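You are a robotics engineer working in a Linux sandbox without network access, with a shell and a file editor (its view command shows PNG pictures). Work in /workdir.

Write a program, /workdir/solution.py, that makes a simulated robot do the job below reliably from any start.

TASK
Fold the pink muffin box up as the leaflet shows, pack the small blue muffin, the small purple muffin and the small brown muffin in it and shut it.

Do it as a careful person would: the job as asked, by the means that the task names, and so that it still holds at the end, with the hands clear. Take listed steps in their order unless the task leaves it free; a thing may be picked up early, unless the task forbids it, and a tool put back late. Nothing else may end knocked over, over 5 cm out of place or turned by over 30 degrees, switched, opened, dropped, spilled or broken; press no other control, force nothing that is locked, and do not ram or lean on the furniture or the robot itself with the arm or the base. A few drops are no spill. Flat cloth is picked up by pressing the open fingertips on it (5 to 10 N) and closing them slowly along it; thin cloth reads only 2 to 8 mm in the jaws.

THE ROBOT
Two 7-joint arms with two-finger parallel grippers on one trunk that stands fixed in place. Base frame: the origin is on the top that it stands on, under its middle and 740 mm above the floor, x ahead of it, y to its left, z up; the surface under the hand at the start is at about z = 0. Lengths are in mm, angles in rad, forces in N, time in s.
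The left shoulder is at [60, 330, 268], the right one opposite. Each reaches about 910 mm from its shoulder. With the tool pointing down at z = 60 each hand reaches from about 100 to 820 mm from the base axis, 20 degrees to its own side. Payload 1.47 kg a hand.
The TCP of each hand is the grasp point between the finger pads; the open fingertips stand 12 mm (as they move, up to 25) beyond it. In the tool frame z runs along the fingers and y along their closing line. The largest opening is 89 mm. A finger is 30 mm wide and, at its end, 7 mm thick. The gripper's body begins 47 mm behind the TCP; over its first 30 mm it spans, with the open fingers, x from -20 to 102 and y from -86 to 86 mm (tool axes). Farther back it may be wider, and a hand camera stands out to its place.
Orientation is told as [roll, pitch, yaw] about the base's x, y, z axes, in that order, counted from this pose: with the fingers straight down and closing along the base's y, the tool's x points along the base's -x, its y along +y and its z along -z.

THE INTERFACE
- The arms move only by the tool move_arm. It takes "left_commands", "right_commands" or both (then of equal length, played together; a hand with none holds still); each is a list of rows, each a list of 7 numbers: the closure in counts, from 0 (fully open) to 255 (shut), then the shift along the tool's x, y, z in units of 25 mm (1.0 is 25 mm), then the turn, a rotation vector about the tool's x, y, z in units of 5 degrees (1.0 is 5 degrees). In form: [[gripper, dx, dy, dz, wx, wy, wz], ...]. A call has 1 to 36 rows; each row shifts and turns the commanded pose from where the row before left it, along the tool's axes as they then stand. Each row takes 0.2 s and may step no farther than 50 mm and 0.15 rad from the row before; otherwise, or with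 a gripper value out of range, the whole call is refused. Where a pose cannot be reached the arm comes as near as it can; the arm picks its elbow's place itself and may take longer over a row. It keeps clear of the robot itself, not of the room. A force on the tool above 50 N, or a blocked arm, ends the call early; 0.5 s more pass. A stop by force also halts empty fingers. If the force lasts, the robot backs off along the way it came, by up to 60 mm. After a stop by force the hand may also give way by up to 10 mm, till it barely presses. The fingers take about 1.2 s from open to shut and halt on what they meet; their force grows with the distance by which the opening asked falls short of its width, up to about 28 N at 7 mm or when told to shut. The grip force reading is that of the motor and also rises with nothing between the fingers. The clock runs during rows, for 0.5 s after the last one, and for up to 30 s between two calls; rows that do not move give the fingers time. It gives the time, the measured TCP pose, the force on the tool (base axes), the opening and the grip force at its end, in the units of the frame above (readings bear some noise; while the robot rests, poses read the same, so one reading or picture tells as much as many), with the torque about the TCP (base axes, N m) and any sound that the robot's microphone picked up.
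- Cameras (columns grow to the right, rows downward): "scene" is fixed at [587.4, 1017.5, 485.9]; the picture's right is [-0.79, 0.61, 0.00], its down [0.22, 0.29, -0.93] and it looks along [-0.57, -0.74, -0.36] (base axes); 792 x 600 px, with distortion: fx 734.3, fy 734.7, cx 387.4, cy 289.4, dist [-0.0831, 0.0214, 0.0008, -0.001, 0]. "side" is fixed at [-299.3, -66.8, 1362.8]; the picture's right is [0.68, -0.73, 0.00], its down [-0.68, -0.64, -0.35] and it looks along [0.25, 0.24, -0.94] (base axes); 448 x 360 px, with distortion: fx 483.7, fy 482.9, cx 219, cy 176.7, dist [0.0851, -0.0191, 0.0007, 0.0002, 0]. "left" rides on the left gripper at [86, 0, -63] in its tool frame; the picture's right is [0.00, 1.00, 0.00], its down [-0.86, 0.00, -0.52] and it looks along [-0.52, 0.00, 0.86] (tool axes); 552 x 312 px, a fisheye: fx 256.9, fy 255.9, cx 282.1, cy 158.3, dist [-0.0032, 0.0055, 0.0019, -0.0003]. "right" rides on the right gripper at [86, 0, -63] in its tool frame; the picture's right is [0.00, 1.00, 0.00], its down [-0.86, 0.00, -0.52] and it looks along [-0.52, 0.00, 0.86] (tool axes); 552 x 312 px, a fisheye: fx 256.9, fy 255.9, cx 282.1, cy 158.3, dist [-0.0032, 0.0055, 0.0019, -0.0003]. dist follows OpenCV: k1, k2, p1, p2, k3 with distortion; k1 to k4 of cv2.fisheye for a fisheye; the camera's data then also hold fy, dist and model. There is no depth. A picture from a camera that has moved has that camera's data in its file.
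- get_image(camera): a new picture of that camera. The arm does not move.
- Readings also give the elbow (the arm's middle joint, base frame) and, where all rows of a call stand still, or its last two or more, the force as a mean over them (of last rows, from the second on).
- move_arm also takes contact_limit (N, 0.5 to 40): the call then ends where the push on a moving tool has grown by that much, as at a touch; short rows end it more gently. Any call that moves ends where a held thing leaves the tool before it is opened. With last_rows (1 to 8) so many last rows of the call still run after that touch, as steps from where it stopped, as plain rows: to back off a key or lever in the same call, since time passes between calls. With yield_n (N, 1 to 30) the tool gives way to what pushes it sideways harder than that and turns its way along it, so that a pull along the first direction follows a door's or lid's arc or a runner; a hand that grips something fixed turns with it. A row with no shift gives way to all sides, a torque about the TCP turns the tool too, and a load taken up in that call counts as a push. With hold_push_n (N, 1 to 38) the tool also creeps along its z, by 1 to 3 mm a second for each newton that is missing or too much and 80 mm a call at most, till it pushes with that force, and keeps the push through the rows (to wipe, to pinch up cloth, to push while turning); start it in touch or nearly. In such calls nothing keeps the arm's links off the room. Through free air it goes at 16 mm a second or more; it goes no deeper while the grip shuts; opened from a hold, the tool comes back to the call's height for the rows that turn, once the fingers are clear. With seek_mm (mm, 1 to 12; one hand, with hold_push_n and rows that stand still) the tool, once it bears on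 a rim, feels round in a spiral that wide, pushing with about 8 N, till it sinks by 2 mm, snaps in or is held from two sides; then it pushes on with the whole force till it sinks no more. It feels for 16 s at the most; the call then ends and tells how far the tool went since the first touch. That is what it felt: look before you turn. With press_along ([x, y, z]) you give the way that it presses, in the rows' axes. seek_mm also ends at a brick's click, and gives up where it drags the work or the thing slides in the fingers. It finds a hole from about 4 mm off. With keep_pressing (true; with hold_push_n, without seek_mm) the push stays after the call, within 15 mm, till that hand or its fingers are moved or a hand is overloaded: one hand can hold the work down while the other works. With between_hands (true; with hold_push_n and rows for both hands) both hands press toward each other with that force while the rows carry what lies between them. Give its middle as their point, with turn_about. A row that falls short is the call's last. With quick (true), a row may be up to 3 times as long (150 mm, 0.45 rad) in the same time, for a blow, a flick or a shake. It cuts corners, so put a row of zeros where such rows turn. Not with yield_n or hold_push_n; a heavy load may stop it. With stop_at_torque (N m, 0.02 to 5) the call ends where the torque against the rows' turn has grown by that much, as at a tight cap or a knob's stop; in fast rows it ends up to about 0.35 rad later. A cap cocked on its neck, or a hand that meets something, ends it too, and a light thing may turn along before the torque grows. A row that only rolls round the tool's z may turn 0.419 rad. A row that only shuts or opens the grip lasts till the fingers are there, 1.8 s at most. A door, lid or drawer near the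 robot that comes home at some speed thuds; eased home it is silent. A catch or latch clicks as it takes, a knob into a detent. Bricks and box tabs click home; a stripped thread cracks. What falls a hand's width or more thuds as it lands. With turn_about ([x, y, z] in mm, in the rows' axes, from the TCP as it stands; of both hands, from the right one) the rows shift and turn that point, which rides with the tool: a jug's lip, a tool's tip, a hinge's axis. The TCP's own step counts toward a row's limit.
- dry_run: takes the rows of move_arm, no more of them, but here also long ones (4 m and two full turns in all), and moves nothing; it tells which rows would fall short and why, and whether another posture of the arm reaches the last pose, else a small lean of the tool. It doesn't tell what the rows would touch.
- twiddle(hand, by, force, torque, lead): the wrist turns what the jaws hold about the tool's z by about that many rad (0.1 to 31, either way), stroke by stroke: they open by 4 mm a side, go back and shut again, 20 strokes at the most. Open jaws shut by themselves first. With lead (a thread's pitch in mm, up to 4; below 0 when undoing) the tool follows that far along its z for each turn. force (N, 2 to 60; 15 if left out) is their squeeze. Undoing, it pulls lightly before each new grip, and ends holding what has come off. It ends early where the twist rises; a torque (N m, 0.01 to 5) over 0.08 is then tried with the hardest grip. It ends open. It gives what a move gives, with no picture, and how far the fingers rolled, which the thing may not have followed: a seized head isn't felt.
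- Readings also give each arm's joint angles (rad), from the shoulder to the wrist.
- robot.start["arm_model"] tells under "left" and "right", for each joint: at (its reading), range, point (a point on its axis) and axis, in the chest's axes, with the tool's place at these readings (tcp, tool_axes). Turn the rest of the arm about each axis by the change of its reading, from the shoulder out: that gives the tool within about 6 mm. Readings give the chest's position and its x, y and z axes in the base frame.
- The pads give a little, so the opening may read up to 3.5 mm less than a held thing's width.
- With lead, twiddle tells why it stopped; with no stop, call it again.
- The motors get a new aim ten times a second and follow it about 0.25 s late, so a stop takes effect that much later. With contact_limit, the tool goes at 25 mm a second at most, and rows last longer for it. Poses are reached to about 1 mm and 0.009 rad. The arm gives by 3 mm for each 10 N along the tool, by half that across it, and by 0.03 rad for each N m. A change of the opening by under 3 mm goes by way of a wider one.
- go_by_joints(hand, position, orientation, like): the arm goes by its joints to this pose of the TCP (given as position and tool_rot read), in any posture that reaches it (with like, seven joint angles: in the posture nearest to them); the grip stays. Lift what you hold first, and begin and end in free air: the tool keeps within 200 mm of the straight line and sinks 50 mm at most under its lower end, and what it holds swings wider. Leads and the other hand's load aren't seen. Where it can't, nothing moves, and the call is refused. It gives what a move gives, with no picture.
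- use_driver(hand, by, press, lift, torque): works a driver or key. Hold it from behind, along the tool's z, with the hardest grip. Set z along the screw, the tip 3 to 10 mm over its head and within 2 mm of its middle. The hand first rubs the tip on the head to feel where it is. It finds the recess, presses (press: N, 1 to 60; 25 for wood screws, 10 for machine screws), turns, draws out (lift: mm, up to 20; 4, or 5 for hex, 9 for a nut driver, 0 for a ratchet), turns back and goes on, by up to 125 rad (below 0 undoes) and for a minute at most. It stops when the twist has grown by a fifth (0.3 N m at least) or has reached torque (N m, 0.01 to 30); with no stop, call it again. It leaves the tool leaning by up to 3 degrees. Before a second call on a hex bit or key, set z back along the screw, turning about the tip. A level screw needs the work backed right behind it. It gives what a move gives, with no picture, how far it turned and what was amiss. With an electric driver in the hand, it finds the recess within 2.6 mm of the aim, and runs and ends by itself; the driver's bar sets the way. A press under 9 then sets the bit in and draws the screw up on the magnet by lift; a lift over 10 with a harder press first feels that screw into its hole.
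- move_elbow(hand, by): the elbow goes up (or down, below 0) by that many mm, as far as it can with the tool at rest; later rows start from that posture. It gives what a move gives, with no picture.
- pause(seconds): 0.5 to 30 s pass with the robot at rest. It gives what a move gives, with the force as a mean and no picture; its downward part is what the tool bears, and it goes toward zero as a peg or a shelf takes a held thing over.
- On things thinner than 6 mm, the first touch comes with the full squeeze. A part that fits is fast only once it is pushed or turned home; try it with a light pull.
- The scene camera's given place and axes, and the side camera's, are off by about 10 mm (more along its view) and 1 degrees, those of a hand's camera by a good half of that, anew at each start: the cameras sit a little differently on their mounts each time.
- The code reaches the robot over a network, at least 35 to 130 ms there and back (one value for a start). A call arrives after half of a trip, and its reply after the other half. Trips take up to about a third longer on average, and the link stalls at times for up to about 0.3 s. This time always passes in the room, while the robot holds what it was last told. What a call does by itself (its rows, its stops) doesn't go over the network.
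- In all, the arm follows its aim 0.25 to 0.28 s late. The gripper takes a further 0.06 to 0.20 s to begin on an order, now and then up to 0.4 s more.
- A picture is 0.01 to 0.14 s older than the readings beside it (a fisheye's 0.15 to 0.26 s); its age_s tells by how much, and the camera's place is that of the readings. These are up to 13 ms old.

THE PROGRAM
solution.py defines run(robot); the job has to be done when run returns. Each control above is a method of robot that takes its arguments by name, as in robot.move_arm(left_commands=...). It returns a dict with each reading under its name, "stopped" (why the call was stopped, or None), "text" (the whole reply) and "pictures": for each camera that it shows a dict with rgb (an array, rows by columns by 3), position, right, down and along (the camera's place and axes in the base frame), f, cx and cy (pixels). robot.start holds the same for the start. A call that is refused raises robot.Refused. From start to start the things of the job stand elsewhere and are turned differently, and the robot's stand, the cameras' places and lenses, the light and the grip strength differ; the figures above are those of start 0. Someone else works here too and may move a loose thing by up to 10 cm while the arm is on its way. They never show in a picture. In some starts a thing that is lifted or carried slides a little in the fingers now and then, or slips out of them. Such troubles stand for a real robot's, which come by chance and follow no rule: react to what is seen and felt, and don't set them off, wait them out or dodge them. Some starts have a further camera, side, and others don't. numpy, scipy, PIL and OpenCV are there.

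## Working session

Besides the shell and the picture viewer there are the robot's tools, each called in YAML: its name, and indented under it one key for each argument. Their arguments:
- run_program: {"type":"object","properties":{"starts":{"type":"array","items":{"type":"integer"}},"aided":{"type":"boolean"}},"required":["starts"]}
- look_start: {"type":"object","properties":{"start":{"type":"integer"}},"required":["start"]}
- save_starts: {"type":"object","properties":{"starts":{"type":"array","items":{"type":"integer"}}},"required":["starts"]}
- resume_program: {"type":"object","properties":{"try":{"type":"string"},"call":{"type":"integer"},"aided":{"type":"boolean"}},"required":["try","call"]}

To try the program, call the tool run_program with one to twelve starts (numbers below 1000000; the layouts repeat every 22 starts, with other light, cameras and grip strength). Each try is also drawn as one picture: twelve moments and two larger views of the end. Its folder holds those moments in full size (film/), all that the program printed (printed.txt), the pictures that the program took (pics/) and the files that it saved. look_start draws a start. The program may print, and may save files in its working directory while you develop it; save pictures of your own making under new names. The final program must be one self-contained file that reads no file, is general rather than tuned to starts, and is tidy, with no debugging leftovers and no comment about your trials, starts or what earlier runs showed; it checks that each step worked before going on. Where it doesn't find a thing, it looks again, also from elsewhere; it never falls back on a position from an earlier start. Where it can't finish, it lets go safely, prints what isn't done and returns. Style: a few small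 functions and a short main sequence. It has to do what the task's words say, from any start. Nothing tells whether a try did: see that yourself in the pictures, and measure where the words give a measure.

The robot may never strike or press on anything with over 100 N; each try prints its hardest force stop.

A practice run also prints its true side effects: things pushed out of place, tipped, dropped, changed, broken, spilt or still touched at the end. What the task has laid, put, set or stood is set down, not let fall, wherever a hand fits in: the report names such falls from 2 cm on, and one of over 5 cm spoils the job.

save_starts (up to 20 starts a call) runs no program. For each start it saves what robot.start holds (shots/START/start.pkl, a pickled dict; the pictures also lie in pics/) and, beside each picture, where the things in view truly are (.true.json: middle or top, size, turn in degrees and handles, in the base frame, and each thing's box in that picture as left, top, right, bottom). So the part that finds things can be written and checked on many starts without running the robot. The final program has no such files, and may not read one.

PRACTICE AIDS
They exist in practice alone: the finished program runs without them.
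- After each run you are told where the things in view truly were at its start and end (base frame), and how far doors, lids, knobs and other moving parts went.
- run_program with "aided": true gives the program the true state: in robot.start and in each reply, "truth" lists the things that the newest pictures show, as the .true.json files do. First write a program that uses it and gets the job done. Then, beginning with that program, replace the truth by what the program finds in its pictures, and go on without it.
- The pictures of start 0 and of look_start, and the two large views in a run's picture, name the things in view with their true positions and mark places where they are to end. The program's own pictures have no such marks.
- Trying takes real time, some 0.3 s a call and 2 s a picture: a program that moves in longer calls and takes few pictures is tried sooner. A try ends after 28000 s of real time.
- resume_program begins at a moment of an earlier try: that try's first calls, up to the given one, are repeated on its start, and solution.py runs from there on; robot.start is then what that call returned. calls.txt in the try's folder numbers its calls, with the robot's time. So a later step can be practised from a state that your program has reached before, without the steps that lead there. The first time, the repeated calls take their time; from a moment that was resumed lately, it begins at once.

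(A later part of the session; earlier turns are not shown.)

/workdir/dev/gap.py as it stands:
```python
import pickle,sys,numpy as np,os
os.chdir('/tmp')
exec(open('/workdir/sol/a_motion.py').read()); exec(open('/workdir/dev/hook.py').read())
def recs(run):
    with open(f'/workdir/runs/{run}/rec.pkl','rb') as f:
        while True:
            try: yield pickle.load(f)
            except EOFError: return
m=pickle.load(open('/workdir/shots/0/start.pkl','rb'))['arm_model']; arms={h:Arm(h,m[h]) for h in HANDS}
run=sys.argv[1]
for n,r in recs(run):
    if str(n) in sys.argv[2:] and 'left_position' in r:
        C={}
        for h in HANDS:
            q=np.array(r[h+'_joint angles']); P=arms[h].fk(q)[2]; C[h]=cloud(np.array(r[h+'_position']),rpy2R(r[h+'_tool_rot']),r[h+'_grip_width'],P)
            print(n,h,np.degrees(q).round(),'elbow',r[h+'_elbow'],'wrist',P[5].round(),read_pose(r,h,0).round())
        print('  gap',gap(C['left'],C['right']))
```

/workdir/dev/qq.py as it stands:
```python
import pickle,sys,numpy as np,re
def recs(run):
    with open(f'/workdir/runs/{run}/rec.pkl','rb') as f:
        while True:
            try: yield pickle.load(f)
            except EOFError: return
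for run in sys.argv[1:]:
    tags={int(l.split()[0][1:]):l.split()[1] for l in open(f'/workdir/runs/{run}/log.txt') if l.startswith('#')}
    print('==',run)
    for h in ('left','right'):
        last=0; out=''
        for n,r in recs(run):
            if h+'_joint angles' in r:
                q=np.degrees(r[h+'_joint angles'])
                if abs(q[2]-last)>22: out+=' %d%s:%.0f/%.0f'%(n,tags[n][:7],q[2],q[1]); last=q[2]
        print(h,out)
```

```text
truly, at the start (base frame, mm): pink muffin box middle [138.0, 141.0, 2.0], turned 174.0 degrees; small blue muffin middle [52.0, 567.0, 21.0], turned 79.0 degrees; pink muffin box inside top [138.0, 139.0, 3.0], turned 174.0 degrees; small purple muffin middle [139.0, 557.0, 21.0], turned 149.0 degrees; small brown muffin middle [224.0, 533.0, 21.0], turned -141.0 degrees; box leaflet middle [416.0, 230.0, 133.0], turned -96.0 degrees; pink muffin box left back ear middle [228.0, 24.0, 2.0], turned to 0.0 degrees (shut 90.0, open 0.0); pink muffin box left side middle [240.0, 130.0, 2.0], turned to -0.0 degrees (shut 90.0, open 0.0); pink muffin box left lid wing middle [206.0, -80.0, 2.0], turned to 0.0 degrees (shut 90.0, open 0.0); pink muffin box left front ear middle [251.0, 237.0, 2.0], turned to -0.0 degrees (shut 90.0, open 0.0); pink muffin box back wall middle [126.0, 34.0, 2.0], turned to -0.0 degrees (shut 90.0, open 0.0); long platter middle [139.0, 553.0, 6.0], turned -101.0 degrees; pink muffin box lid middle [115.0, -67.0, 2.0], turned to 0.0 degrees (shut 90.0, open 0.0); folded blue t-shirt middle [292.0, 871.0, 31.0], turned -89.0 degrees; pink muffin box front wall middle [149.0, 248.0, 2.0], turned to -0.0 degrees (shut 90.0, open 0.0); folded navy t-shirt middle [295.0, 875.0, 10.0], turned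 -91.0 degrees
truly, at the end (base frame, mm): pink muffin box middle [209.0, 200.0, 2.0], turned 180.0 degrees; small blue muffin middle [241.0, 222.0, 20.0], turned -13.0 degrees; pink muffin box inside top [209.0, 199.0, 3.0], turned 180.0 degrees; small purple muffin middle [178.0, 224.0, 20.0], turned 77.0 degrees; small brown muffin middle [208.0, 165.0, 20.0], turned 77.0 degrees; box leaflet middle [428.0, 236.0, 133.0], turned -96.0 degrees; pink muffin box left lid wing middle [300.0, 95.0, 119.0], turned to 9.2 degrees (shut 90.0, open 0.0); pink muffin box lid flap middle [209.0, 119.0, 189.0], turned to 93.4 degrees (shut 90.0, open 0.0); pink muffin box left side middle [286.0, 200.0, 27.0], turned to 89.0 degrees (shut 90.0, open 0.0); pink muffin box lid middle [209.0, 91.0, 116.0], turned to 47.1 degrees (shut 90.0, open 0.0); pink muffin box left front ear middle [257.0, 279.0, 28.0], turned to 89.6 degrees (shut 90.0, open 0.0); pink muffin box left back ear middle [257.0, 123.0, 28.0], turned to 92.6 degrees (shut 90.0, open 0.0); pink muffin box wall top middle [209.0, 279.0, 53.0], turned to 82.2 degrees (shut 90.0, open 0.0); pink muffin box inner wall middle [209.0, 275.0, 28.0], turned to 97.0 degrees (shut 90.0, open 0.0); pink muffin box front wall middle [209.0, 282.0, 27.0], turned to 89.5 degrees (shut 90.0, open 0.0); pink muffin box back wall middle [209.0, 102.0, 21.0], turned to 48.0 degrees (shut 90.0, open 0.0)
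truly, parts that move: pink muffin box left back ear turns from 90 (shut) to 0 (open) degrees: 0 at the start, -75.3 to 170.5 on the way, 92.6 at the end; pink muffin box left side turns from 90 (shut) to 0 (open) degrees: -0 at the start, -0 to 160.2 on the way, 89 at the end; pink muffin box left lid wing turns from 90 (shut) to 0 (open) degrees: 0 at the start, -13.7 to 127.4 on the way, 9.2 at the end; pink muffin box left front ear turns from 90 (shut) to 0 (open) degrees: -0 at the start, -75.3 to 169.7 on the way, 89.6 at the end; pink muffin box back wall turns from 90 (shut) to 0 (open) degrees: -0 at the start, -1.8 to 49.4 on the way, 48 at the end; pink muffin box lid turns from 90 (shut) to 0 (open) degrees: 0 at the start, -2.8 to 87.4 on the way, 47.1 at the end; pink muffin box front wall turns from 90 (shut) to 0 (open) degrees: -0 at the start, -0.1 to 90.6 on the way, 89.5 at the end; pink muffin box wall top turns from 90 (shut) to 0 (open) degrees: -0 at the start, -0.4 to 89.1 on the way, 82.2 at the end

start 3: the program ran to its end; ended at 834 s after 450 calls; force stops 2, the hardest at 69 N; side effects: none; picture: runs/050_start3/film.png
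truly, at the start (base frame, mm): pink muffin box middle [74.0, -149.0, 2.0], turned 174.0 degrees; small blue muffin middle [98.0, 196.0, 21.0], turned 83.0 degrees; pink muffin box inside top [74.0, -151.0, 3.0], turned 174.0 degrees; small purple muffin middle [187.0, 193.0, 21.0], turned 153.0 degrees; small brown muffin middle [273.0, 174.0, 21.0], turned -137.0 degrees; box leaflet middle [336.0, -176.0, 133.0], turned -89.0 degrees; pink muffin box left front ear middle [187.0, -53.0, 2.0], turned to -0.0 degrees (shut 90.0, open 0.0); pink muffin box left side middle [176.0, -160.0, 2.0], turned to -0.0 degrees (shut 90.0, open 0.0); pink muffin box left back ear middle [165.0, -266.0, 2.0], turned to 0.0 degrees (shut 90.0, open 0.0); long platter middle [186.0, 189.0, 6.0], turned -97.0 degrees; pink muffin box front wall middle [85.0, -42.0, 2.0], turned to -0.0 degrees (shut 90.0, open 0.0); pink muffin box wall top middle [88.0, -14.0, 2.0], turned to -0.0 degrees (shut 90.0, open 0.0); pink muffin box inner wall middle [91.0, 15.0, 2.0], turned to 0.0 degrees (shut 90.0, open 0.0); pink muffin box back wall middle [63.0, -256.0, 2.0], turned to -0.0 degrees (shut 90.0, open 0.0); pink muffin box left lid wing middle [144.0, -370.0, 2.0], turned to 0.0 degrees (shut 90.0, open 0.0)
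truly, at the end (base frame, mm): pink muffin box middle [148.0, -21.0, 2.0], turned -180.0 degrees; small blue muffin middle [183.0, 1.0, 20.0], turned 158.0 degrees; pink muffin box inside top [148.0, -22.0, 3.0], turned -180.0 degrees; small purple muffin middle [178.0, 210.0, 21.0], turned 154.0 degrees; small brown muffin middle [150.0, -54.0, 20.0], turned 154.0 degrees; box leaflet middle [604.0, -177.0, 133.0], turned -90.0 degrees; long platter middle [186.0, 198.0, 6.0], turned -94.0 degrees; folded blue t-shirt middle [242.0, 571.0, 31.0], turned -89.0 degrees; folded navy t-shirt middle [245.0, 575.0, 10.0], turned -91.0 degrees; pink muffin box left front ear middle [195.0, 58.0, 28.0], turned to 89.6 degrees (shut 90.0, open 0.0); pink muffin box wall top middle [148.0, 58.0, 53.0], turned to 81.5 degrees (shut 90.0, open 0.0); pink muffin box front wall middle [148.0, 61.0, 27.0], turned to 89.5 degrees (shut 90.0, open 0.0); pink muffin box inner wall middle [148.0, 54.0, 28.0], turned to 97.6 degrees (shut 90.0, open 0.0)
truly, parts that move: pink muffin box left front ear turns from 90 (shut) to 0 (open) degrees: -0 at the start, -77 to 171.1 on the way, 89.6 at the end; pink muffin box left side turns from 90 (shut) to 0 (open) degrees: -0 at the start, -0 to 160.6 on the way, 89 at the end; pink muffin box left back ear turns from 90 (shut) to 0 (open) degrees: 0 at the start, -76.9 to 169.8 on the way, 92.7 at the end; pink muffin box front wall turns from 90 (shut) to 0 (open) degrees: -0 at the start, -0.1 to 90.6 on the way, 89.5 at the end; pink muffin box wall top turns from 90 (shut) to 0 (open) degrees: -0 at the start, -0.3 to 89.2 on the way, 81.5 at the end; pink muffin box inner wall turns from 90 (shut) to 0 (open) degrees: 0 at the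 start, 0 to 152.9 on the way, 97.6 at the end; pink muffin box back wall turns from 90 (shut) to 0 (open) degrees: -0 at the start, -1.4 to 90.6 on the way, 42.6 at the end; pink muffin box left lid wing turns from 90 (shut) to 0 (open) degrees: 0 at the start, 0 to 160.6 on the way, 61.4 at the end

start 12: the program ran to its end; ended at 779 s after 419 calls; force stops 0; side effects: none; picture: runs/050_start12/film.png
truly, at the start (base frame, mm): pink muffin box middle [170.0, -159.0, 2.0], turned 169.0 degrees; small blue muffin middle [365.0, 186.0, 21.0], turned -72.0 degrees; pink muffin box inside top [170.0, -161.0, 3.0], turned 169.0 degrees; small purple muffin middle [284.0, 152.0, 21.0], turned -2.0 degrees; small brown muffin middle [197.0, 133.0, 21.0], turned 68.0 degrees; box leaflet middle [418.0, -223.0, 133.0], turned -100.0 degrees; long platter middle [282.0, 156.0, 6.0], turned 108.0 degrees; pink muffin box left side middle [270.0, -179.0, 2.0], turned to -0.0 degrees (shut 90.0, open 0.0); pink muffin box left back ear middle [249.0, -284.0, 2.0], turned to 0.0 degrees (shut 90.0, open 0.0); pink muffin box left front ear middle [291.0, -74.0, 2.0], turned to -0.0 degrees (shut 90.0, open 0.0); pink muffin box left lid wing middle [218.0, -386.0, 2.0], turned to 0.0 degrees (shut 90.0, open 0.0); pink muffin box back wall middle [149.0, -265.0, 2.0], turned to -0.0 degrees (shut 90.0, open 0.0); pink muffin box front wall middle [191.0, -54.0, 2.0], turned to -0.0 degrees (shut 90.0, open 0.0); pink muffin box wall top middle [197.0, -26.0, 2.0], turned to -0.0 degrees (shut 90.0, open 0.0); pink muffin box inner wall middle [202.0, 2.0, 2.0], turned to 0.0 degrees (shut 90.0, open 0.0); pink muffin box lid middle [129.0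, -365.0, 2.0], turned to 0.0 degrees (shut 90.0, open 0.0)
truly, at the end (base frame, mm): pink muffin box middle [199.0, -49.0, 2.0], turned -180.0 degrees; small blue muffin middle [201.0, -82.0, 20.0], turned -142.0 degrees; pink muffin box inside top [199.0, -51.0, 3.0], turned -180.0 degrees; small purple muffin middle [168.0, -26.0, 20.0], turned 18.0 degrees; small brown muffin middle [233.0, -27.0, 20.0], turned 88.0 degrees; box leaflet middle [432.0, -207.0, 133.0], turned -100.0 degrees; pink muffin box left lid wing middle [280.0, -226.0, 92.0], turned to 64.4 degrees (shut 90.0, open 0.0); pink muffin box lid flap middle [199.0, -283.0, 139.0], turned to 89.3 degrees (shut 90.0, open 0.0); long platter middle [282.0, 156.0, 6.0], turned 108.0 degrees; folded blue t-shirt middle [292.0, 571.0, 31.0], turned -89.0 degrees; pink muffin box lid middle [199.0, -235.0, 76.0], turned to 3.1 degrees (shut 90.0, open 0.0); folded navy t-shirt middle [295.0, 575.0, 10.0], turned -91.0 degrees; pink muffin box left back ear middle [247.0, -127.0, 27.0], turned to 90.1 degrees (shut 90.0, open 0.0); pink muffin box left side middle [275.0, -49.0, 27.0], turned to 89.8 degrees (shut 90.0, open 0.0); pink muffin box wall top middle [198.0, 29.0, 53.0], turned to 88.4 degrees (shut 90.0, open 0.0); pink muffin box left front ear middle [246.0, 29.0, 27.0], turned to 89.6 degrees (shut 90.0, open 0.0)
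truly, parts that move: pink muffin box left side turns from 90 (shut) to 0 (open) degrees: -0 at the start, -0 to 159.1 on the way, 89.8 at the end; pink muffin box left back ear turns from 90 (shut) to 0 (open) degrees: 0 at the start, -71.5 to 169.5 on the way, 90.1 at the end; pink muffin box left front ear turns from 90 (shut) to 0 (open) degrees: -0 at the start, -71.6 to 170.2 on the way, 89.6 at the end; pink muffin box left lid wing turns from 90 (shut) to 0 (open) degrees: 0 at the start, 0 to 142.8 on the way, 64.4 at the end; pink muffin box back wall turns from 90 (shut) to 0 (open) degrees: -0 at the start, -1.8 to 90.5 on the way, 33.8 at the end; pink muffin box front wall turns from 90 (shut) to 0 (open) degrees: -0 at the start, -0.1 to 90.6 on the way, 89.4 at the end; pink muffin box wall top turns from 90 (shut) to 0 (open) degrees: -0 at the start, -0.3 to 90.3 on the way, 88.4 at the end; pink muffin box inner wall turns from 90 (shut) to 0 (open) degrees: 0 at the start, 0 to 144.5 on the way, 90.8 at the end

start 5: the program ran to its end; ended at 812 s after 431 calls; force stops 1, the hardest at 61 N; side effects: none; picture: runs/050_start5/film.png
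truly, at the start (base frame, mm): pink muffin box middle [133.0, -162.0, 2.0], turned 178.0 degrees; small blue muffin middle [69.0, 122.0, 21.0], turned 97.0 degrees; pink muffin box inside top [133.0, -163.0, 3.0], turned 178.0 degrees; small purple muffin middle [156.0, 140.0, 21.0], turned 167.0 degrees; small brown muffin middle [244.0, 142.0, 21.0], turned -123.0 degrees; box leaflet middle [411.0, -202.0, 133.0], turned -91.0 degrees; pink muffin box left side middle [235.0, -164.0, 2.0], turned to -0.0 degrees (shut 90.0, open 0.0); pink muffin box left front ear middle [238.0, -57.0, 2.0], turned to -0.0 degrees (shut 90.0, open 0.0); pink muffin box left back ear middle [232.0, -271.0, 2.0], turned to 0.0 degrees (shut 90.0, open 0.0); pink muffin box front wall middle [136.0, -54.0, 2.0], turned to -0.0 degrees (shut 90.0, open 0.0); pink muffin box wall top middle [137.0, -25.0, 2.0], turned to -0.0 degrees (shut 90.0, open 0.0); pink muffin box back wall middle [130.0, -269.0, 2.0], turned to -0.0 degrees (shut 90.0, open 0.0); long platter middle [156.0, 136.0, 6.0], turned -83.0 degrees; pink muffin box left lid wing middle [219.0, -376.0, 2.0], turned to 0.0 degrees (shut 90.0, open 0.0); pink muffin box inner wall middle [138.0, 3.0, 2.0], turned to 0.0 degrees (shut 90.0, open 0.0); folded blue t-shirt middle [292.0, 571.0, 31.0], turned -89.0 degrees
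truly, at the end (base frame, mm): pink muffin box middle [223.0, -58.0, 2.0], turned -180.0 degrees; small blue muffin middle [258.0, -35.0, 20.0], turned 117.0 degrees; pink muffin box inside top [223.0, -59.0, 3.0], turned -180.0 degrees; small purple muffin middle [192.0, -35.0, 20.0], turned -174.0 degrees; small brown muffin middle [224.0, -93.0, 20.0], turned 166.0 degrees; box leaflet middle [424.0, -195.0, 133.0], turned -91.0 degrees; pink muffin box left lid wing middle [309.0, -185.0, 118.0], turned to 46.2 degrees (shut 90.0, open 0.0); pink muffin box lid flap middle [223.0, -202.0, 196.0], turned to 70.8 degrees (shut 90.0, open 0.0); pink muffin box lid middle [223.0, -198.0, 110.0], turned to 29.5 degrees (shut 90.0, open 0.0); pink muffin box left back ear middle [271.0, -135.0, 27.0], turned to 91.1 degrees (shut 90.0, open 0.0); folded blue t-shirt middle [292.0, 571.0, 31.0], turned -89.0 degrees; pink muffin box left side middle [300.0, -58.0, 27.0], turned to 89.6 degrees (shut 90.0, open 0.0); folded navy t-shirt middle [295.0, 575.0, 10.0], turned -91.0 degrees; long platter middle [156.0, 136.0, 6.0], turned -83.0 degrees; pink muffin box back wall middle [223.0, -158.0, 19.0], turned to 44.0 degrees (shut 90.0, open 0.0); pink muffin box right lid wing middle [138.0, -185.0, 118.0], turned to 46.7 degrees (shut 90.0, open 0.0)
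truly, parts that move: pink muffin box left side turns from 90 (shut) to 0 (open) degrees: -0 at the start, -0 to 160.1 on the way, 89.6 at the end; pink muffin box left front ear turns from 90 (shut) to 0 (open) degrees: -0 at the start, -74.6 to 170.1 on the way, 89.6 at the end; pink muffin box left back ear turns from 90 (shut) to 0 (open) degrees: 0 at the start, -74.5 to 168.7 on the way, 91.1 at the end; pink muffin box front wall turns from 90 (shut) to 0 (open) degrees: -0 at the start, -0.1 to 90.6 on the way, 89.4 at the end; pink muffin box wall top turns from 90 (shut) to 0 (open) degrees: -0 at the start, -0.3 to 90.6 on the way, 87 at the end; pink muffin box back wall turns from 90 (shut) to 0 (open) degrees: -0 at the start, -1.6 to 89.1 on the way, 44 at the end; pink muffin box left lid wing turns from 90 (shut) to 0 (open) degrees: 0 at the start, 0 to 129 on the way, 46.2 at the end; pink muffin box inner wall turns from 90 (shut) to 0 (open) degrees: 0 at the start, 0 to 142.8 on the way, 92.2 at the end

start 7: the program ran to its end; ended at 780 s after 423 calls; force stops 0; side effects: none; picture: runs/050_start7/film.png
truly, at the start (base frame, mm): pink muffin box middle [161.0, -194.0, 2.0], turned 180.0 degrees; small blue muffin middle [365.0, 224.0, 21.0], turned -65.0 degrees; pink muffin box inside top [161.0, -195.0, 3.0], turned 180.0 degrees; small purple muffin middle [289.0, 179.0, 21.0], turned 5.0 degrees; small brown muffin middle [205.0, 150.0, 21.0], turned 75.0 degrees; box leaflet middle [403.0, -168.0, 133.0], turned -93.0 degrees; long platter middle [287.0, 183.0, 6.0], turned 115.0 degrees; pink muffin box left front ear middle [263.0, -86.0, 2.0], turned to -0.0 degrees (shut 90.0, open 0.0); pink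 muffin box left side middle [263.0, -194.0, 2.0], turned to -0.0 degrees (shut 90.0, open 0.0)
truly, at the end (base frame, mm): pink muffin box middle [208.0, -34.0, 2.0], turned -180.0 degrees; small blue muffin middle [209.0, -66.0, 20.0], turned -136.0 degrees; pink muffin box inside top [208.0, -35.0, 3.0], turned -180.0 degrees; small purple muffin middle [177.0, -12.0, 20.0], turned 24.0 degrees; small brown muffin middle [243.0, -10.0, 20.0], turned 95.0 degrees; box leaflet middle [414.0, -165.0, 133.0], turned -93.0 degrees; pink muffin box left lid wing middle [280.0, -205.0, 98.0], turned to 91.4 degrees (shut 90.0, open 0.0); pink muffin box lid flap middle [208.0, -260.0, 146.0], turned to 90.8 degrees (shut 90.0, open 0.0); long platter middle [287.0, 183.0, 6.0], turned 115.0 degrees; pink muffin box lid middle [208.0, -215.0, 80.0], turned to 5.6 degrees (shut 90.0, open 0.0); folded blue t-shirt middle [292.0, 571.0, 31.0], turned -89.0 degrees; pink muffin box left back ear middle [256.0, -112.0, 27.0], turned to 90.3 degrees (shut 90.0, open 0.0); pink muffin box left side middle [284.0, -34.0, 27.0], turned to 89.7 degrees (shut 90.0, open 0.0); folded navy t-shirt middle [295.0, 575.0, 10.0], turned -91.0 degrees; pink muffin box wall top middle [208.0, 45.0, 53.0], turned to 88.4 degrees (shut 90.0, open 0.0); pink muffin box left front ear middle [255.0, 45.0, 27.0], turned to 89.6 degrees (shut 90.0, open 0.0)
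truly, parts that move: pink muffin box left front ear turns from 90 (shut) to 0 (open) degrees: -0 at the start, -74.2 to 169.3 on the way, 89.6 at the end; pink muffin box left side turns from 90 (shut) to 0 (open) degrees: -0 at the start, -0 to 159.9 on the way, 89.7 at the end; pink muffin box front wall turns from 90 (shut) to 0 (open) degrees: -0 at the start, -0.1 to 90.5 on the way, 89.4 at the end; pink muffin box wall top turns from 90 (shut) to 0 (open) degrees: -0 at the start, -0.3 to 90.3 on the way, 88.4 at the end; pink muffin box inner wall turns from 90 (shut) to 0 (open) degrees: 0 at the start, 0 to 151 on the way, 90.8 at the end; pink muffin box left back ear turns from 90 (shut) to 0 (open) degrees: 0 at the start, -74.1 to 168.8 on the way, 90.3 at the end; pink muffin box back wall turns from 90 (shut) to 0 (open) degrees: -0 at the start, -2.1 to 37.1 on the way, 34.9 at the end; pink muffin box right front ear turns from 90 (shut) to 0 (open) degrees: -0 at the start, -76.3 to 170 on the way, 89.6 at the end

start 16: the program ran to its end; ended at 795 s after 422 calls; force stops 0; side effects: none; picture: runs/050_start16/film.png
truly, at the start (base frame, mm): pink muffin box middle [122.0, -170.0, 2.0], turned 166.0 degrees; small blue muffin middle [221.0, 132.0, 21.0], turned -175.0 degrees; pink muffin box inside top [122.0, -172.0, 3.0], turned 166.0 degrees; small purple muffin middle [205.0, 219.0, 21.0], turned -105.0 degrees; small brown muffin middle [206.0, 307.0, 21.0], turned -35.0 degrees; box leaflet middle [388.0, -192.0, 133.0], turned -85.0 degrees; long platter middle [209.0, 219.0, 6.0], turned 5.0 degrees; pink muffin box left front ear middle [248.0, -92.0, 2.0], turned to -0.0 degrees (shut 90.0,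 open 0.0); pink muffin box inner wall middle [164.0, -11.0, 2.0], turned to 0.0 degrees (shut 90.0, open 0.0); folded blue t-shirt middle [292.0, 571.0, 31.0], turned -89.0 degrees; pink muffin box wall top middle [156.0, -38.0, 2.0], turned to -0.0 degrees (shut 90.0, open 0.0); pink muffin box left side middle [221.0, -196.0, 2.0], turned to -0.0 degrees (shut 90.0, open 0.0)
truly, at the end (base frame, mm): pink muffin box middle [185.0, -63.0, 2.0], turned -178.0 degrees; small blue muffin middle [186.0, -95.0, 20.0], turned 116.0 degrees; pink muffin box inside top [185.0, -65.0, 3.0], turned -178.0 degrees; small purple muffin middle [154.0, -41.0, 20.0], turned -66.0 degrees; small brown muffin middle [218.0, -40.0, 20.0], turned -25.0 degrees; box leaflet middle [400.0, -200.0, 133.0], turned -85.0 degrees; pink muffin box left lid wing middle [270.0, -231.0, 98.0], turned to 67.1 degrees (shut 90.0, open 0.0); pink muffin box lid flap middle [193.0, -286.0, 148.0], turned to 91.0 degrees (shut 90.0, open 0.0); long platter middle [209.0, 220.0, 6.0], turned 5.0 degrees; folded blue t-shirt middle [292.0, 571.0, 31.0], turned -89.0 degrees; pink muffin box lid middle [191.0, -243.0, 82.0], turned to 5.7 degrees (shut 90.0, open 0.0); pink muffin box left back ear middle [236.0, -139.0, 27.0], turned to 90.4 degrees (shut 90.0, open 0.0); pink muffin box left side middle [261.0, -60.0, 27.0], turned to 89.9 degrees (shut 90.0, open 0.0); folded navy t-shirt middle [295.0, 575.0, 10.0], turned -91.0 degrees; pink muffin box back wall middle [188.0, -165.0, 17.0], turned to 35.8 degrees (shut 90.0, open 0.0); pink muffin box left front ear middle [229.0, 17.0, 27.0], turned to 89.6 degrees (shut 90.0, open 0.0)
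truly, parts that move: pink muffin box left front ear turns from 90 (shut) to 0 (open) degrees: -0 at the start, -75.3 to 169.8 on the way, 89.6 at the end; pink muffin box inner wall turns from 90 (shut) to 0 (open) degrees: 0 at the start, 0 to 144.7 on the way, 90.8 at the end; pink muffin box wall top turns from 90 (shut) to 0 (open) degrees: -0 at the start, -0.3 to 90.4 on the way, 88.4 at the end; pink muffin box left side turns from 90 (shut) to 0 (open) degrees: -0 at the start, -0 to 160.2 on the way, 89.9 at the end; pink muffin box front wall turns from 90 (shut) to 0 (open) degrees: -0 at the start, -0.1 to 90.6 on the way, 89.4 at the end; pink muffin box left back ear turns from 90 (shut) to 0 (open) degrees: 0 at the start, -75.2 to 169.9 on the way, 90.4 at the end; pink muffin box right front ear turns from 90 (shut) to 0 (open) degrees: -0 at the start, -76.5 to 169.1 on the way, 89.6 at the end; pink muffin box back wall turns from 90 (shut) to 0 (open) degrees: -0 at the start, -2 to 37.2 on the way, 35.8 at the end

start 2: the program ran to its end; ended at 763 s after 411 calls; force stops 0; side effects: none; picture: runs/050_start2/film.png
truly, at the start (base frame, mm): pink muffin box middle [125.0, 153.0, 2.0], turned 168.0 degrees; small blue muffin middle [122.0, 599.0, 21.0], turned 52.0 degrees; pink muffin box inside top [125.0, 151.0, 3.0], turned 168.0 degrees; small purple muffin middle [196.0, 550.0, 21.0], turned 122.0 degrees; small brown muffin middle [260.0, 489.0, 21.0], turned -168.0 degrees; box leaflet middle [403.0, 149.0, 133.0], turned -101.0 degrees; pink muffin box left side middle [225.0, 131.0, 2.0], turned to -0.0 degrees (shut 90.0, open 0.0); pink muffin box left back ear middle [202.0, 27.0, 2.0], turned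 to 0.0 degrees (shut 90.0, open 0.0); pink muffin box left front ear middle [248.0, 236.0, 2.0], turned to -0.0 degrees (shut 90.0, open 0.0); pink muffin box left lid wing middle [169.0, -74.0, 2.0], turned to 0.0 degrees (shut 90.0, open 0.0); folded blue t-shirt middle [292.0, 871.0, 31.0], turned -89.0 degrees; long platter middle [194.0, 547.0, 6.0], turned -128.0 degrees; pink muffin box back wall middle [102.0, 48.0, 2.0], turned to -0.0 degrees (shut 90.0, open 0.0); folded navy t-shirt middle [295.0, 875.0, 10.0], turned -91.0 degrees; pink muffin box front wall middle [148.0, 258.0, 2.0], turned to -0.0 degrees (shut 90.0, open 0.0); pink muffin box lid middle [80.0, -51.0, 2.0], turned to 0.0 degrees (shut 90.0, open 0.0)
truly, at the end (base frame, mm): pink muffin box middle [180.0, 188.0, 2.0], turned -180.0 degrees; small blue muffin middle [181.0, 154.0, 20.0], turned -115.0 degrees; pink muffin box inside top [180.0, 186.0, 3.0], turned -180.0 degrees; small purple muffin middle [150.0, 209.0, 20.0], turned 64.0 degrees; small brown muffin middle [214.0, 210.0, 20.0], turned 153.0 degrees; box leaflet middle [416.0, 162.0, 133.0], turned -101.0 degrees; pink muffin box left lid wing middle [271.0, 86.0, 119.0], turned to 8.0 degrees (shut 90.0, open 0.0); pink muffin box lid flap middle [180.0, 113.0, 188.0], turned to 93.1 degrees (shut 90.0, open 0.0); pink muffin box lid middle [180.0, 82.0, 116.0], turned to 48.5 degrees (shut 90.0, open 0.0); pink muffin box left side middle [256.0, 188.0, 27.0], turned to 89.3 degrees (shut 90.0, open 0.0); pink muffin box left back ear middle [228.0, 110.0, 27.0], turned to 90.6 degrees (shut 90.0, open 0.0); pink muffin box left front ear middle [227.0, 266.0, 27.0], turned to 89.6 degrees (shut 90.0, open 0.0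); pink muffin box back wall middle [180.0, 89.0, 21.0], turned to 48.8 degrees (shut 90.0, open 0.0); pink muffin box wall top middle [179.0, 266.0, 53.0], turned to 82.9 degrees (shut 90.0, open 0.0)
truly, parts that move: pink muffin box left side turns from 90 (shut) to 0 (open) degrees: -0 at the start, -0 to 159.4 on the way, 89.3 at the end; pink muffin box left back ear turns from 90 (shut) to 0 (open) degrees: 0 at the start, -72.7 to 169.8 on the way, 90.6 at the end; pink muffin box left front ear turns from 90 (shut) to 0 (open) degrees: -0 at the start, -72.8 to 172 on the way, 89.6 at the end; pink muffin box left lid wing turns from 90 (shut) to 0 (open) degrees: 0 at the start, -16.3 to 135.5 on the way, 8 at the end; pink muffin box back wall turns from 90 (shut) to 0 (open) degrees: -0 at the start, -1.4 to 90.5 on the way, 48.8 at the end; pink muffin box front wall turns from 90 (shut) to 0 (open) degrees: -0 at the start, -0.1 to 90.6 on the way, 89.5 at the end; pink muffin box lid turns from 90 (shut) to 0 (open) degrees: 0 at the start, -2.8 to 88.5 on the way, 48.5 at the end; pink muffin box wall top turns from 90 (shut) to 0 (open) degrees: -0 at the start, -0.3 to 88.3 on the way, 82.9 at the end

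start 4: the program ran to its end; ended at 781 s after 423 calls; force stops 0; side effects: none; picture: runs/050_start4/film.png
truly, at the start (base frame, mm): pink muffin box middle [162.0, 118.0, 2.0], turned -168.0 degrees; small blue muffin middle [234.0, 593.0, 21.0], turned -51.0 degrees; pink muffin box inside top [162.0, 116.0, 3.0], turned -168.0 degrees; small purple muffin middle [171.0, 531.0, 21.0], turned 19.0 degrees; small brown muffin middle [98.0, 481.0, 21.0], turned 89.0 degrees; box leaflet middle [425.0, 66.0, 133.0], turned -89.0 degrees; pink muffin box left back ear middle [284.0, 35.0, 2.0], turned to 0.0 degrees (shut 90.0, open 0.0); pink muffin box left lid wing middle [297.0, -70.0, 2.0], turned to 0.0 degrees (shut 90.0, open 0.0); long platter middle [169.0, 534.0, 6.0], turned 129.0 degrees; folded blue t-shirt middle [292.0, 871.0, 31.0], turned -89.0 degrees; pink muffin box left side middle [262.0, 139.0, 2.0], turned to -0.0 degrees (shut 90.0, open 0.0); folded navy t-shirt middle [295.0, 875.0, 10.0], turned -91.0 degrees; pink muffin box lid middle [207.0, -87.0, 2.0], turned to 0.0 degrees (shut 90.0, open 0.0); pink muffin box back wall middle [185.0, 13.0, 2.0], turned to -0.0 degrees (shut 90.0, open 0.0); pink muffin box lid flap middle [227.0, -182.0, 2.0], turned to 0.0 degrees (shut 90.0, open 0.0); pink muffin box left front ear middle [239.0, 244.0, 2.0], turned to -0.0 degrees (shut 90.0, open 0.0)
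truly, at the end (base frame, mm): pink muffin box middle [236.0, 201.0, 2.0], turned -179.0 degrees; small blue muffin middle [238.0, 168.0, 20.0], turned 165.0 degrees; pink muffin box inside top [236.0, 199.0, 3.0], turned -179.0 degrees; small purple muffin middle [203.0, 223.0, 20.0], turned -41.0 degrees; small brown muffin middle [270.0, 225.0, 20.0], turned 14.0 degrees; box leaflet middle [436.0, 62.0, 133.0], turned -89.0 degrees; pink muffin box left lid wing middle [310.0, 121.0, 116.0], turned to 87.2 degrees (shut 90.0, open 0.0); pink muffin box lid flap middle [237.0, 133.0, 187.0], turned to 90.7 degrees (shut 90.0, open 0.0); pink muffin box lid middle [238.0, 100.0, 116.0], turned to 50.1 degrees (shut 90.0, open 0.0); pink muffin box left back ear middle [285.0, 123.0, 27.0], turned to 89.1 degrees (shut 90.0, open 0.0); pink muffin box left side middle [312.0, 203.0, 27.0], turned to 89.9 degrees (shut 90.0, open 0.0); pink muffin box back wall middle [238.0, 103.0, 21.0], turned to 49.7 degrees (shut 90.0, open 0.0); pink muffin box right lid wing middle [164.0, 118.0, 116.0], turned to 87.2 degrees (shut 90.0, open 0.0); pink muffin box left front ear middle [282.0, 280.0, 27.0], turned to 89.6 degrees (shut 90.0, open 0.0); pink muffin box wall top middle [235.0, 280.0, 53.0], turned to 88.9 degrees (shut 90.0, open 0.0); pink muffin box right back ear middle [189.0, 121.0, 27.0], turned to 88.7 degrees (shut 90.0, open 0.0)
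truly, parts that move: pink muffin box left back ear turns from 90 (shut) to 0 (open) degrees: 0 at the start, -75 to 170.5 on the way, 89.1 at the end; pink muffin box left lid wing turns from 90 (shut) to 0 (open) degrees: 0 at the start, 0 to 164.2 on the way, 87.2 at the end; pink muffin box left side turns from 90 (shut) to 0 (open) degrees: -0 at the start, -0 to 160.1 on the way, 89.9 at the end; pink muffin box lid turns from 90 (shut) to 0 (open) degrees: 0 at the start, -0.7 to 90.3 on the way, 50.1 at the end; pink muffin box back wall turns from 90 (shut) to 0 (open) degrees: -0 at the start, -2.5 to 90.4 on the way, 49.7 at the end; pink muffin box lid flap turns from 90 (shut) to 0 (open) degrees: 0 at the start, 0 to 172 on the way, 90.7 at the end; pink muffin box left front ear turns from 90 (shut) to 0 (open) degrees: -0 at the start, -75.1 to 170.2 on the way, 89.6 at the end; pink muffin box right back ear turns from 90 (shut) to 0 (open) degrees: 0 at the start, -78.3 to 172 on the way, 88.7 at the end
```

```bash
cd /workdir; for s in 0 6 1 9 3 12 5 7 16 2 4; do echo "== $s $(head -1 runs/050_start$s/log.txt | cut -c35-)"; grep -e TROUBLE -e click -e thud -e REFUSED -e leant runs/050_start$s/log.txt | sed 's/(the readings.*//' | cut -c1-200; done; f() { cut -c1-170 | grep -v -e GAP -e touch_down -e ' rise ' -e ' see ' -e muffin -e swing_to -e hold_down -e ' main ' -e park -e straighten -e restore; }; for s in 4 0; do echo == $s; sed -n '/raise_back_wall/,$p' runs/050_start$s/log.txt | f; done
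```

```text
== 0 'wing': 174, 'pinch': (7, 0, 0)}
#206 lock_tabs L[349.7 69.3 15.4] w14 F[2 6 1] | B(336,-9 y0.0 t3) BW-3 IW90 LS89 RS89 WT90 heard: click, click
TROUBLE packed the left hand found nothing to rest on
== 6 'wing': 160, 'pinch': (0, 0, 7)}
#128 look R[245.3 -9.9 115.3] w0 row 2: the arm was blocked (forearm on something outside) | the right forearm leant on something, up to 52 N
TROUBLE the right hand was stopped in row 2 (right hand): the arm was blocked (forearm on something outside); the commanded pose is now the measured one
== 1 'wing': 145, 'pinch': (7, 0, 0)}
#206 lock_tabs L[347.4 70.2 16.7] w15 F[1 6 1] | B(330,-8 y0.0 t4) BW-3 IW90 LS89 RS89 WT90 heard: click, click
TROUBLE packed the right hand was stopped in row 4 (right hand): the force on the tool passed its limit at 61 N 
== 9 'wing': 130, 'pinch': (8, 6, 0)}
#210 lock_tabs L[348.5 70.6 15.9] w10 F[1 2 0] | B(335,-9 y1.0) BW0 IW99 LBE92 LS89 RS89 WT82 heard: click, click
== 3 'wing': 160, 'pinch': (7, 0, 0)}
#234 lock_tabs L[348.8 -53.7 16.2] w10 | FW90 IW99 LBE92 LS89 RS89 WT81 heard: click, click
TROUBLE packed the right hand was stopped in row 3 (right hand): the force on the tool passed its limit at 51 N 
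TROUBLE the right hand was stopped in row 10 (right hand): the force on the tool passed its limit at 69 N 
== 12 'wing': 145, 'pinch': (0, 0, 7)}
#211 lock_tabs L[348.8 -56.7 16. ] w14 F[-1 4 1] | B(333,-135 y1.0 t3) BW-2 IW90 LS89 RS89 WT90 heard: click, click
TROUBLE packed the left hand found nothing to rest on
== 5 'wing': 130, 'pinch': (7, 0, 0)}
#211 lock_tabs L[345.2 -56.4 17.4] w15 F[-1 5 1] | B(332,-133 y1.0 t2) IW90 WT91 heard: click, click
TROUBLE packed the right hand was stopped in row 5 (right hand): the force on the tool passed its limit at 61 N 
== 7 'wing': 174, 'pinch': (8, 6, 0)}
#222 lock_tabs L[351. -52.7 16.8] w15 F[1 5 1] | B(336,-130 y0.0 t3) BW-2 IW90 LS89 RS89 WT90 heard: click, click
TROUBLE packed the left hand found nothing to rest on
== 16 'wing': 152, 'pinch': (7, 0, 0)}
#214 lock_tabs L[347.6 -55.1 15.8] w15 F[0 4 1] | B(332,-132 y0.0 t2) BW-2 IW90 LS89 RS89 WT90 heard: click, click
TROUBLE packed the left hand found nothing to rest on
== 2 'wing': 137, 'pinch': (7, 0, 0)}
#205 lock_tabs L[349.4 70.8 15. ] w9 | B(337,-9 y2.0) FW90 IW98 LS89 RS89 WT82 heard: click, click
== 4 'wing': 167, 'pinch': (7, 0, 0)}
#228 lock_tabs L[348.8 72. 14.8] w15 F[ 1 5 -1] | B(338,-6 y1.0 t3) IW90 WT91 heard: click, click
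== 4
#334 raise_back_wall L[324.3 259.3 118. ] w0 |
#339 raise_back_wall R[336.8 -56.5 95.5] w40 |
#340 raise_back_wall R[333.7 -55.9 15.6] w40 F[1 1 0] |
#341 raise_back_wall R[335.8 -55.2 15.4] w3 F[0 2 0] | FL89
#342 raise_back_wall R[336.3 32.6 171.7] w3 F[ 0 1 -3] | B(331,230 y1.0) LID10 FL80
#343 raise_back_wall R[336.3 32.3 172.6] w36 | BW10
#344 raise_back_wall R[334.2 -19.6 195.1] w36 | FL84
#345 get_behind_lid R[337.6 -80.5 168.7] w0 |
#346 get_behind_lid R[336.1 -38.8 13.2] w0 | B(331,231 y1.0) LID0 FL104
#347 sweep_lid R[331. 189.9 173.2] w0 | B(332,231 y1.0) LID21 FL91
#348 sweep_lid R[336. 1.1 114.2] w0 | LID6
#349 raise_back_wall R[336.3 -70.4 169. ] w0 | BW37
#389 shut_lid L[335.4 307.7 122. ] w0 |
#394 get_behind_lid R[339.8 -80.8 169.9] w0 |
#395 get_behind_lid R[335.8 -21.4 72.3] w0 |
#396 sweep_lid R[332.2 188. 173.8] w0 | LID20
#397 sweep_lid R[330.4 219. 145.4] w0 | LID38
#398 sweep_lid R[331.1 236. 116.6] w0 | LW88 LID54 RW88
#399 sweep_lid R[332.7 247.6 96.5] w0 F[ 1 -2 3] | FW89 LID66 FL100
#400 sweep_lid R[331.6 253.3 78.3] w0 | LID76 FL106
#401 shut_lid L[331. 339.1 82.7] w0 | FL97 bl(333,199,20)
#402 shut_lid R[331. 255.8 54. ] w0 | LID90 FL91
#403 shut_lid R[331. 255.9 53.8] w0 |
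#404 shut_lid R[333.2 254.9 64.7] w0 |
#405 shut_lid L[329.9 360.5 149.3] w0 |
#416 go_by_joints joints left [ 4. -38. 19. 147. 12. 70. 14.] -> [ 25. -36. 1. 147. 0. 69. 25.] |
END 781.1
== 0
#330 raise_back_wall L[329.3 260.4 118.6] w0 |
#335 raise_back_wall R[330.6 -58.2 92.8] w40 |
#336 raise_back_wall R[331.9 -58.1 14.6] w40 |
#337 raise_back_wall R[331.5 -55.6 16.2] w3 F[0 2 0] | FL89
#338 raise_back_wall R[330.8 33.3 172.7] w3 F[-1 1 -3] | LID9 FL80
#339 raise_back_wall R[330.8 33.5 173.9] w36 | BW10
#340 raise_back_wall R[330.4 -20. 196.8] w36 | FL84
#341 get_behind_lid R[329.4 -80. 170.5] w0 |
#342 get_behind_lid R[331.6 -43.9 12.1] w0 F[ -1 -11 2] | B(331,235 y0.0) LID-2 FL91
#343 sweep_lid R[331.9 188.1 171.6] w0 F[ 0 -1 1] | LID19 FL78
#344 sweep_lid R[330.4 1.5 116. ] w0 | LID5
#345 raise_back_wall R[330.1 -69.9 170.7] w0 | BW37
#385 shut_lid L[331.3 317.1 118.5] w0 |
TROUBLE packed the left hand found nothing to rest on
#388 stage pic scene |
#389 stage R[ 429.9 -251.2 106.3] w0 |
#391 stage L[330.4 307.7 56.7] w0 |
#393 stage L[332.6 437.3 169.4] w0 |
#403 go_by_joints joints left [ 8. -41. 16. 149. 10. 71. 17.] -> [ 26. -39. 1. 149. 0. 70. 27.] |
END 767.1
```

```bash
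cd /workdir; for s in 0 1 3 12 7 16 4 5; do echo "== $s"; sed -n '/LOCKED/,/raise_back/p' runs/050_start$s/log.txt | grep fold_panel | grep -E "(LW|RW|FL)[0-9]" | awk '{printf "%s ", $0; if (NR%4==0) print ""}' | sed -E 's/fold_panel //g; s/w0 //g; s/ +/ /g; s/B\([^)]*\)//g' | cut -c1-260; echo; done;  sed -n '100,130p' runs/050_start6/log.txt | cut -c1-130 | tail -12; python3 dev/qq.py 050_start6 050_start12 | cut -c1-700; python3 dev/gap.py 050_start6 127 128
```

```text
== 0
#250 R[464.6 11.9 33.9] | LW37 #252 R[376.4 12.9 9.3] F[ 2 -1 4] | LW168 WT88 #253 R[373.4 11.9 7.8] F[2 0 2] | LW172 #254 R[442.2 12. 28.5] | LW72 
#288 R[202.3 17.7 33.3] | RW36 #290 R[293.6 18.2 9.4] F[-3 -1 3] | RW168 #291 R[294.1 18.2 7.4] F[-2 -2 5] | RW172 #292 R[225.9 17. 27.8] | RW92 
#320 R[ 330.9 -120.8 34.2] | FL36 #322 R[330.2 -22.5 8.4] F[ 1 -1 2] | FL172 #323 R[329.7 -93.5 31.3] | FL78 

== 1
#242 R[467.8 13.4 32.8] | LW34 #244 R[383.9 12.3 21.7] F[2 0 3] | IW91 LW141 #245 R[443.2 11.2 27.9] |  LW68 #276 R[203. 20.7 33.4] | RW36 
#278 R[287.6 19. 21.5] F[-3 0 1] | RW144 #279 R[225.9 19.2 27.9] | RW69 #305 R[ 331.9 -119.9 34.6] | FL37 #307 R[333.2 -21.2 8.2] F[ 1 -1 3] | FL172 
#308 R[331.6 -94.1 30.1] | FL74 

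== 3
#279 R[ 467.6 -172.1 32.7] | LW37 #281 R[ 380.2 -170.8 15.3] F[2 0 2] | IW92 LW156 #282 R[ 378.8 -171.2 13.1] F[4 1 3] | LW161 #283 R[ 444.7 -171.5 29.1] | LW70 
#324 R[ 238.2 -166.3 34.5] | RW36 #326 R[ 327.6 -164.8 13.7] F[-3 0 3] | RW159 #327 R[ 261.3 -166. 28.5] | RW82 #353 R[ 372. -304.4 34.7] | FL37 
#355 R[ 369.1 -207.5 8.7] F[ 0 -1 2] | FL171 #356 R[ 370.3 -279. 31. ] | FL78 

== 12
#248 R[ 470.6 -211.8 32.5] | LW34 #250 R[ 386.8 -209.9 21.8] F[ 3 -1 2] | LW139 #251 R[ 385.1 -210.2 20.5] F[5 1 2] | LW143 #252 R[ 446.3 -210.9 28.3] | LW64 
#300 R[ 271.9 -206.1 33.1] | RW35 #302 R[ 356.6 -205.4 20.2] F[-3 0 2] | IW91 RW144 #303 R[ 296.6 -206.2 28.2] | RW74 #329 R[ 407.9 -343.8 33.9] | FL38 
#331 R[ 405. -247.4 9. ] F[ 1 -2 2] | FL171 #332 R[ 406.6 -318.8 30.5] | FL74 

== 7
#259 R[ 467.2 -193.2 31.7] | LW35 #261 R[ 377.1 -191.9 10. ] F[1 1 5] | LW165 #262 R[ 376.3 -192.2 7.4] F[2 3 4] | LW172 #263 R[ 443.8 -192.7 28.1] | LW92 
#304 R[ 257.2 -188.1 32.8] | RW37 #306 R[ 349.1 -188.7 8.7] F[-3 0 3] | IW91 RW170 #307 R[ 281. -189. 28.] | RW86 #333 R[ 383.5 -323.9 35.1] | FL38 
#335 R[ 384.4 -228.1 8.4] F[ 1 -1 2] | FL172 #336 R[ 385.2 -299. 30.9] | FL73 

== 16
#258 R[ 470.6 -211.4 33. ] F[-1 -1 1] | LW37 #260 R[ 385.3 -212.8 18.9] F[2 0 2] | LW148 RBE93 #261 R[ 383.8 -212.8 16.3] F[4 1 2] | LW153 #262 R[ 447.3 -212.1 28. ] | LW67 
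#303 R[ 270.1 -205.6 32.5] | IW91 RW37 #305 R[ 358.1 -205.6 17.6] F[-2 0 3] | LBE90 RW152 #306 R[ 293.9 -207. 28.5] | RW68 #332 R[ 398.7 -342.6 35.5] | FL37 
#334 R[ 398.4 -246. 8.2] F[-1 -2 3] | FL172 #335 R[ 398.6 -317.3 30. ] | FL74 

== 4
#266 R[467.5 13.8 32.5] | LW34 #268 R[377.3 15.1 13.6] F[0 0 4] | LW158 #269 R[376.3 15.1 10.9] F[0 1 4] | LW164 #270 R[443.7 15.2 28.8] | LW87 
#295 R[202.7 20.6 33.5] | RW35 #297 R[291.1 19.9 13.4] F[-2 -1 3] | RW159 #298 R[291.6 19.9 11.5] F[-1 1 3] | RW163 #299 R[224.1 19.1 29. ] | RW87 
#324 R[ 337.4 -116.1 34.8] | FL38 #326 R[336. -21.7 8. ] F[ 0 -3 4] | FL172 #327 R[336.8 -92.2 30.2] | FL73 

== 5
#248 R[ 467.2 -220.9 33.1] | LW35 #250 R[ 390.3 -221.3 28.2] F[4 0 1] | LW124 #251 R[ 388.3 -221.3 26.2] F[ 2 -1 4] | LW129 #252 R[ 442.9 -219.2 27.9] |  LW64 
#300 R[ 274.6 -220.3 35. ] | RW36 #302 R[ 355.9 -218.6 25.3] F[-3 0 1] | RW133 #303 R[ 301.2 -218.5 27.2] | RW67 #332 R[ 409.7 -355.3 36. ] | FL37 
#334 R[ 406.9 -259.6 9.2] F[-1 -1 2] | FL170 #335 R[ 408.4 -331. 30.4] |  FL72 

#116 seat R[196.6 -15. 2.7] w0 row 12: TOUCH |
#117 seat R[197. -14.9 3.2] w0 F[-4 -1 0] | RS21
#118 swing R[212.1 -15.3 27.1] w0 F[-5 0 0] | RS52
#119 lift_panel R[232.6 -15.3 35.3] w0 F[-4 0 0] | RS75
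#120 fold_panel R[191.1 -15.1 37.9] w0 | RS35
#121 fold_panel R[192.7 -14.4 25.3] w0 |
#122 fold_panel R[292.2 -13.9 18.3] w0 F[-12 -10 26] | RBE-52 RFE-52 RS154
#123 fold_panel R[293.9 -13.8 14.7] w0 F[-8 -5 15] | RBE-75 RFE-75 RS160
  GAP 20 [328.5  20.  113.9   0. ] [310.3  13.1 109.4   0. ] row 0
#124 fold_panel R[219. -15.1 35.3] w0 | RBE-35 RFE-35 RS83
#125 fold_panel R[215.8 -13.5 111.3] w0 |
#126 rise L[332.6 43.1 87. ] w0 | B(335,-10 y2.0)
== 050_start6
left  48swing_t:48/-12 55go_by_j:-3/12
right  62fold_be:29/24 84park:1/-9 101fold_be:53/-26 102lift_pa:75/4 114swing:100/14 116seat:75/9 118swing:98/11 122fold_pa:72/15 124fold_pa:101/18
== 050_start12
left  89carry:24/33 198roll_in:-4/14 231fold_be:23/17 358swing_t:-0/-17 406restore:23/20 413restore:-22/-46
right  1rise:-48/-35 49park:-78/-43 50go_by_j:-12/-8 103fold_be:44/-58 123fold_pa:12/-29 124fold_pa:-14/-12 130look:-45/-33 131park:-76/-32 132go_by_j:-7/-8 141fold_ea:18/-24 151touch_d:42/-6 165park:12/-8 170touch_d:35/-7 204lock_ta:5/-44 205lock_ta:36/-48 206touch_d:58/-25 213lock_ta:-1/-29 218park:-23/-8 236fold_be:5/1 256park:-19/-8 274fold_be:34/-49 302fold_pa:-37/-10 308park:-77/-36 309go_by_j:-6/-8 317fold_fl:18/-16 346raise_b:43/10 349get_beh:12/-23
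127 left [ 23.  -8.   0. 134.   9.  74.  19.] elbow [70.5, 323.3, 565.4] wrist [367. 200. 426.] [ 342.  175.  170. -180.   22.    0.    0.]
127 right [-47.  37. 113. 146. -41.  58.   6.] elbow [202.6, -415.4, 513.8] wrist [223. -89. 382.] [216. -13. 136. -90.   0.  -0.   0.]
  gap (np.float64(109.527388033375), array([335.4, 124. , 223.5,   0. ]), array([229.4,  96.6, 227.6,   0. ]))
128 left [ 23.  -8.   1. 134.   9.  74.  19.] elbow [71.5, 328.1, 564.7] wrist [368. 199. 425.] [ 342.  174.  170. -180.   22.   -0.    0.]
128 right [-46.  37. 109. 142. -42.  59.   2.] elbow [210.7, -413.1, 516.0] wrist [246. -85. 387.] [245. -10. 140. -89.  -1.   0.   0.]
  gap (np.float64(81.39381559663533), array([335.3, 122.8, 223.3,   0. ]), array([257.2, 100.4, 219.1,   0. ]))
```

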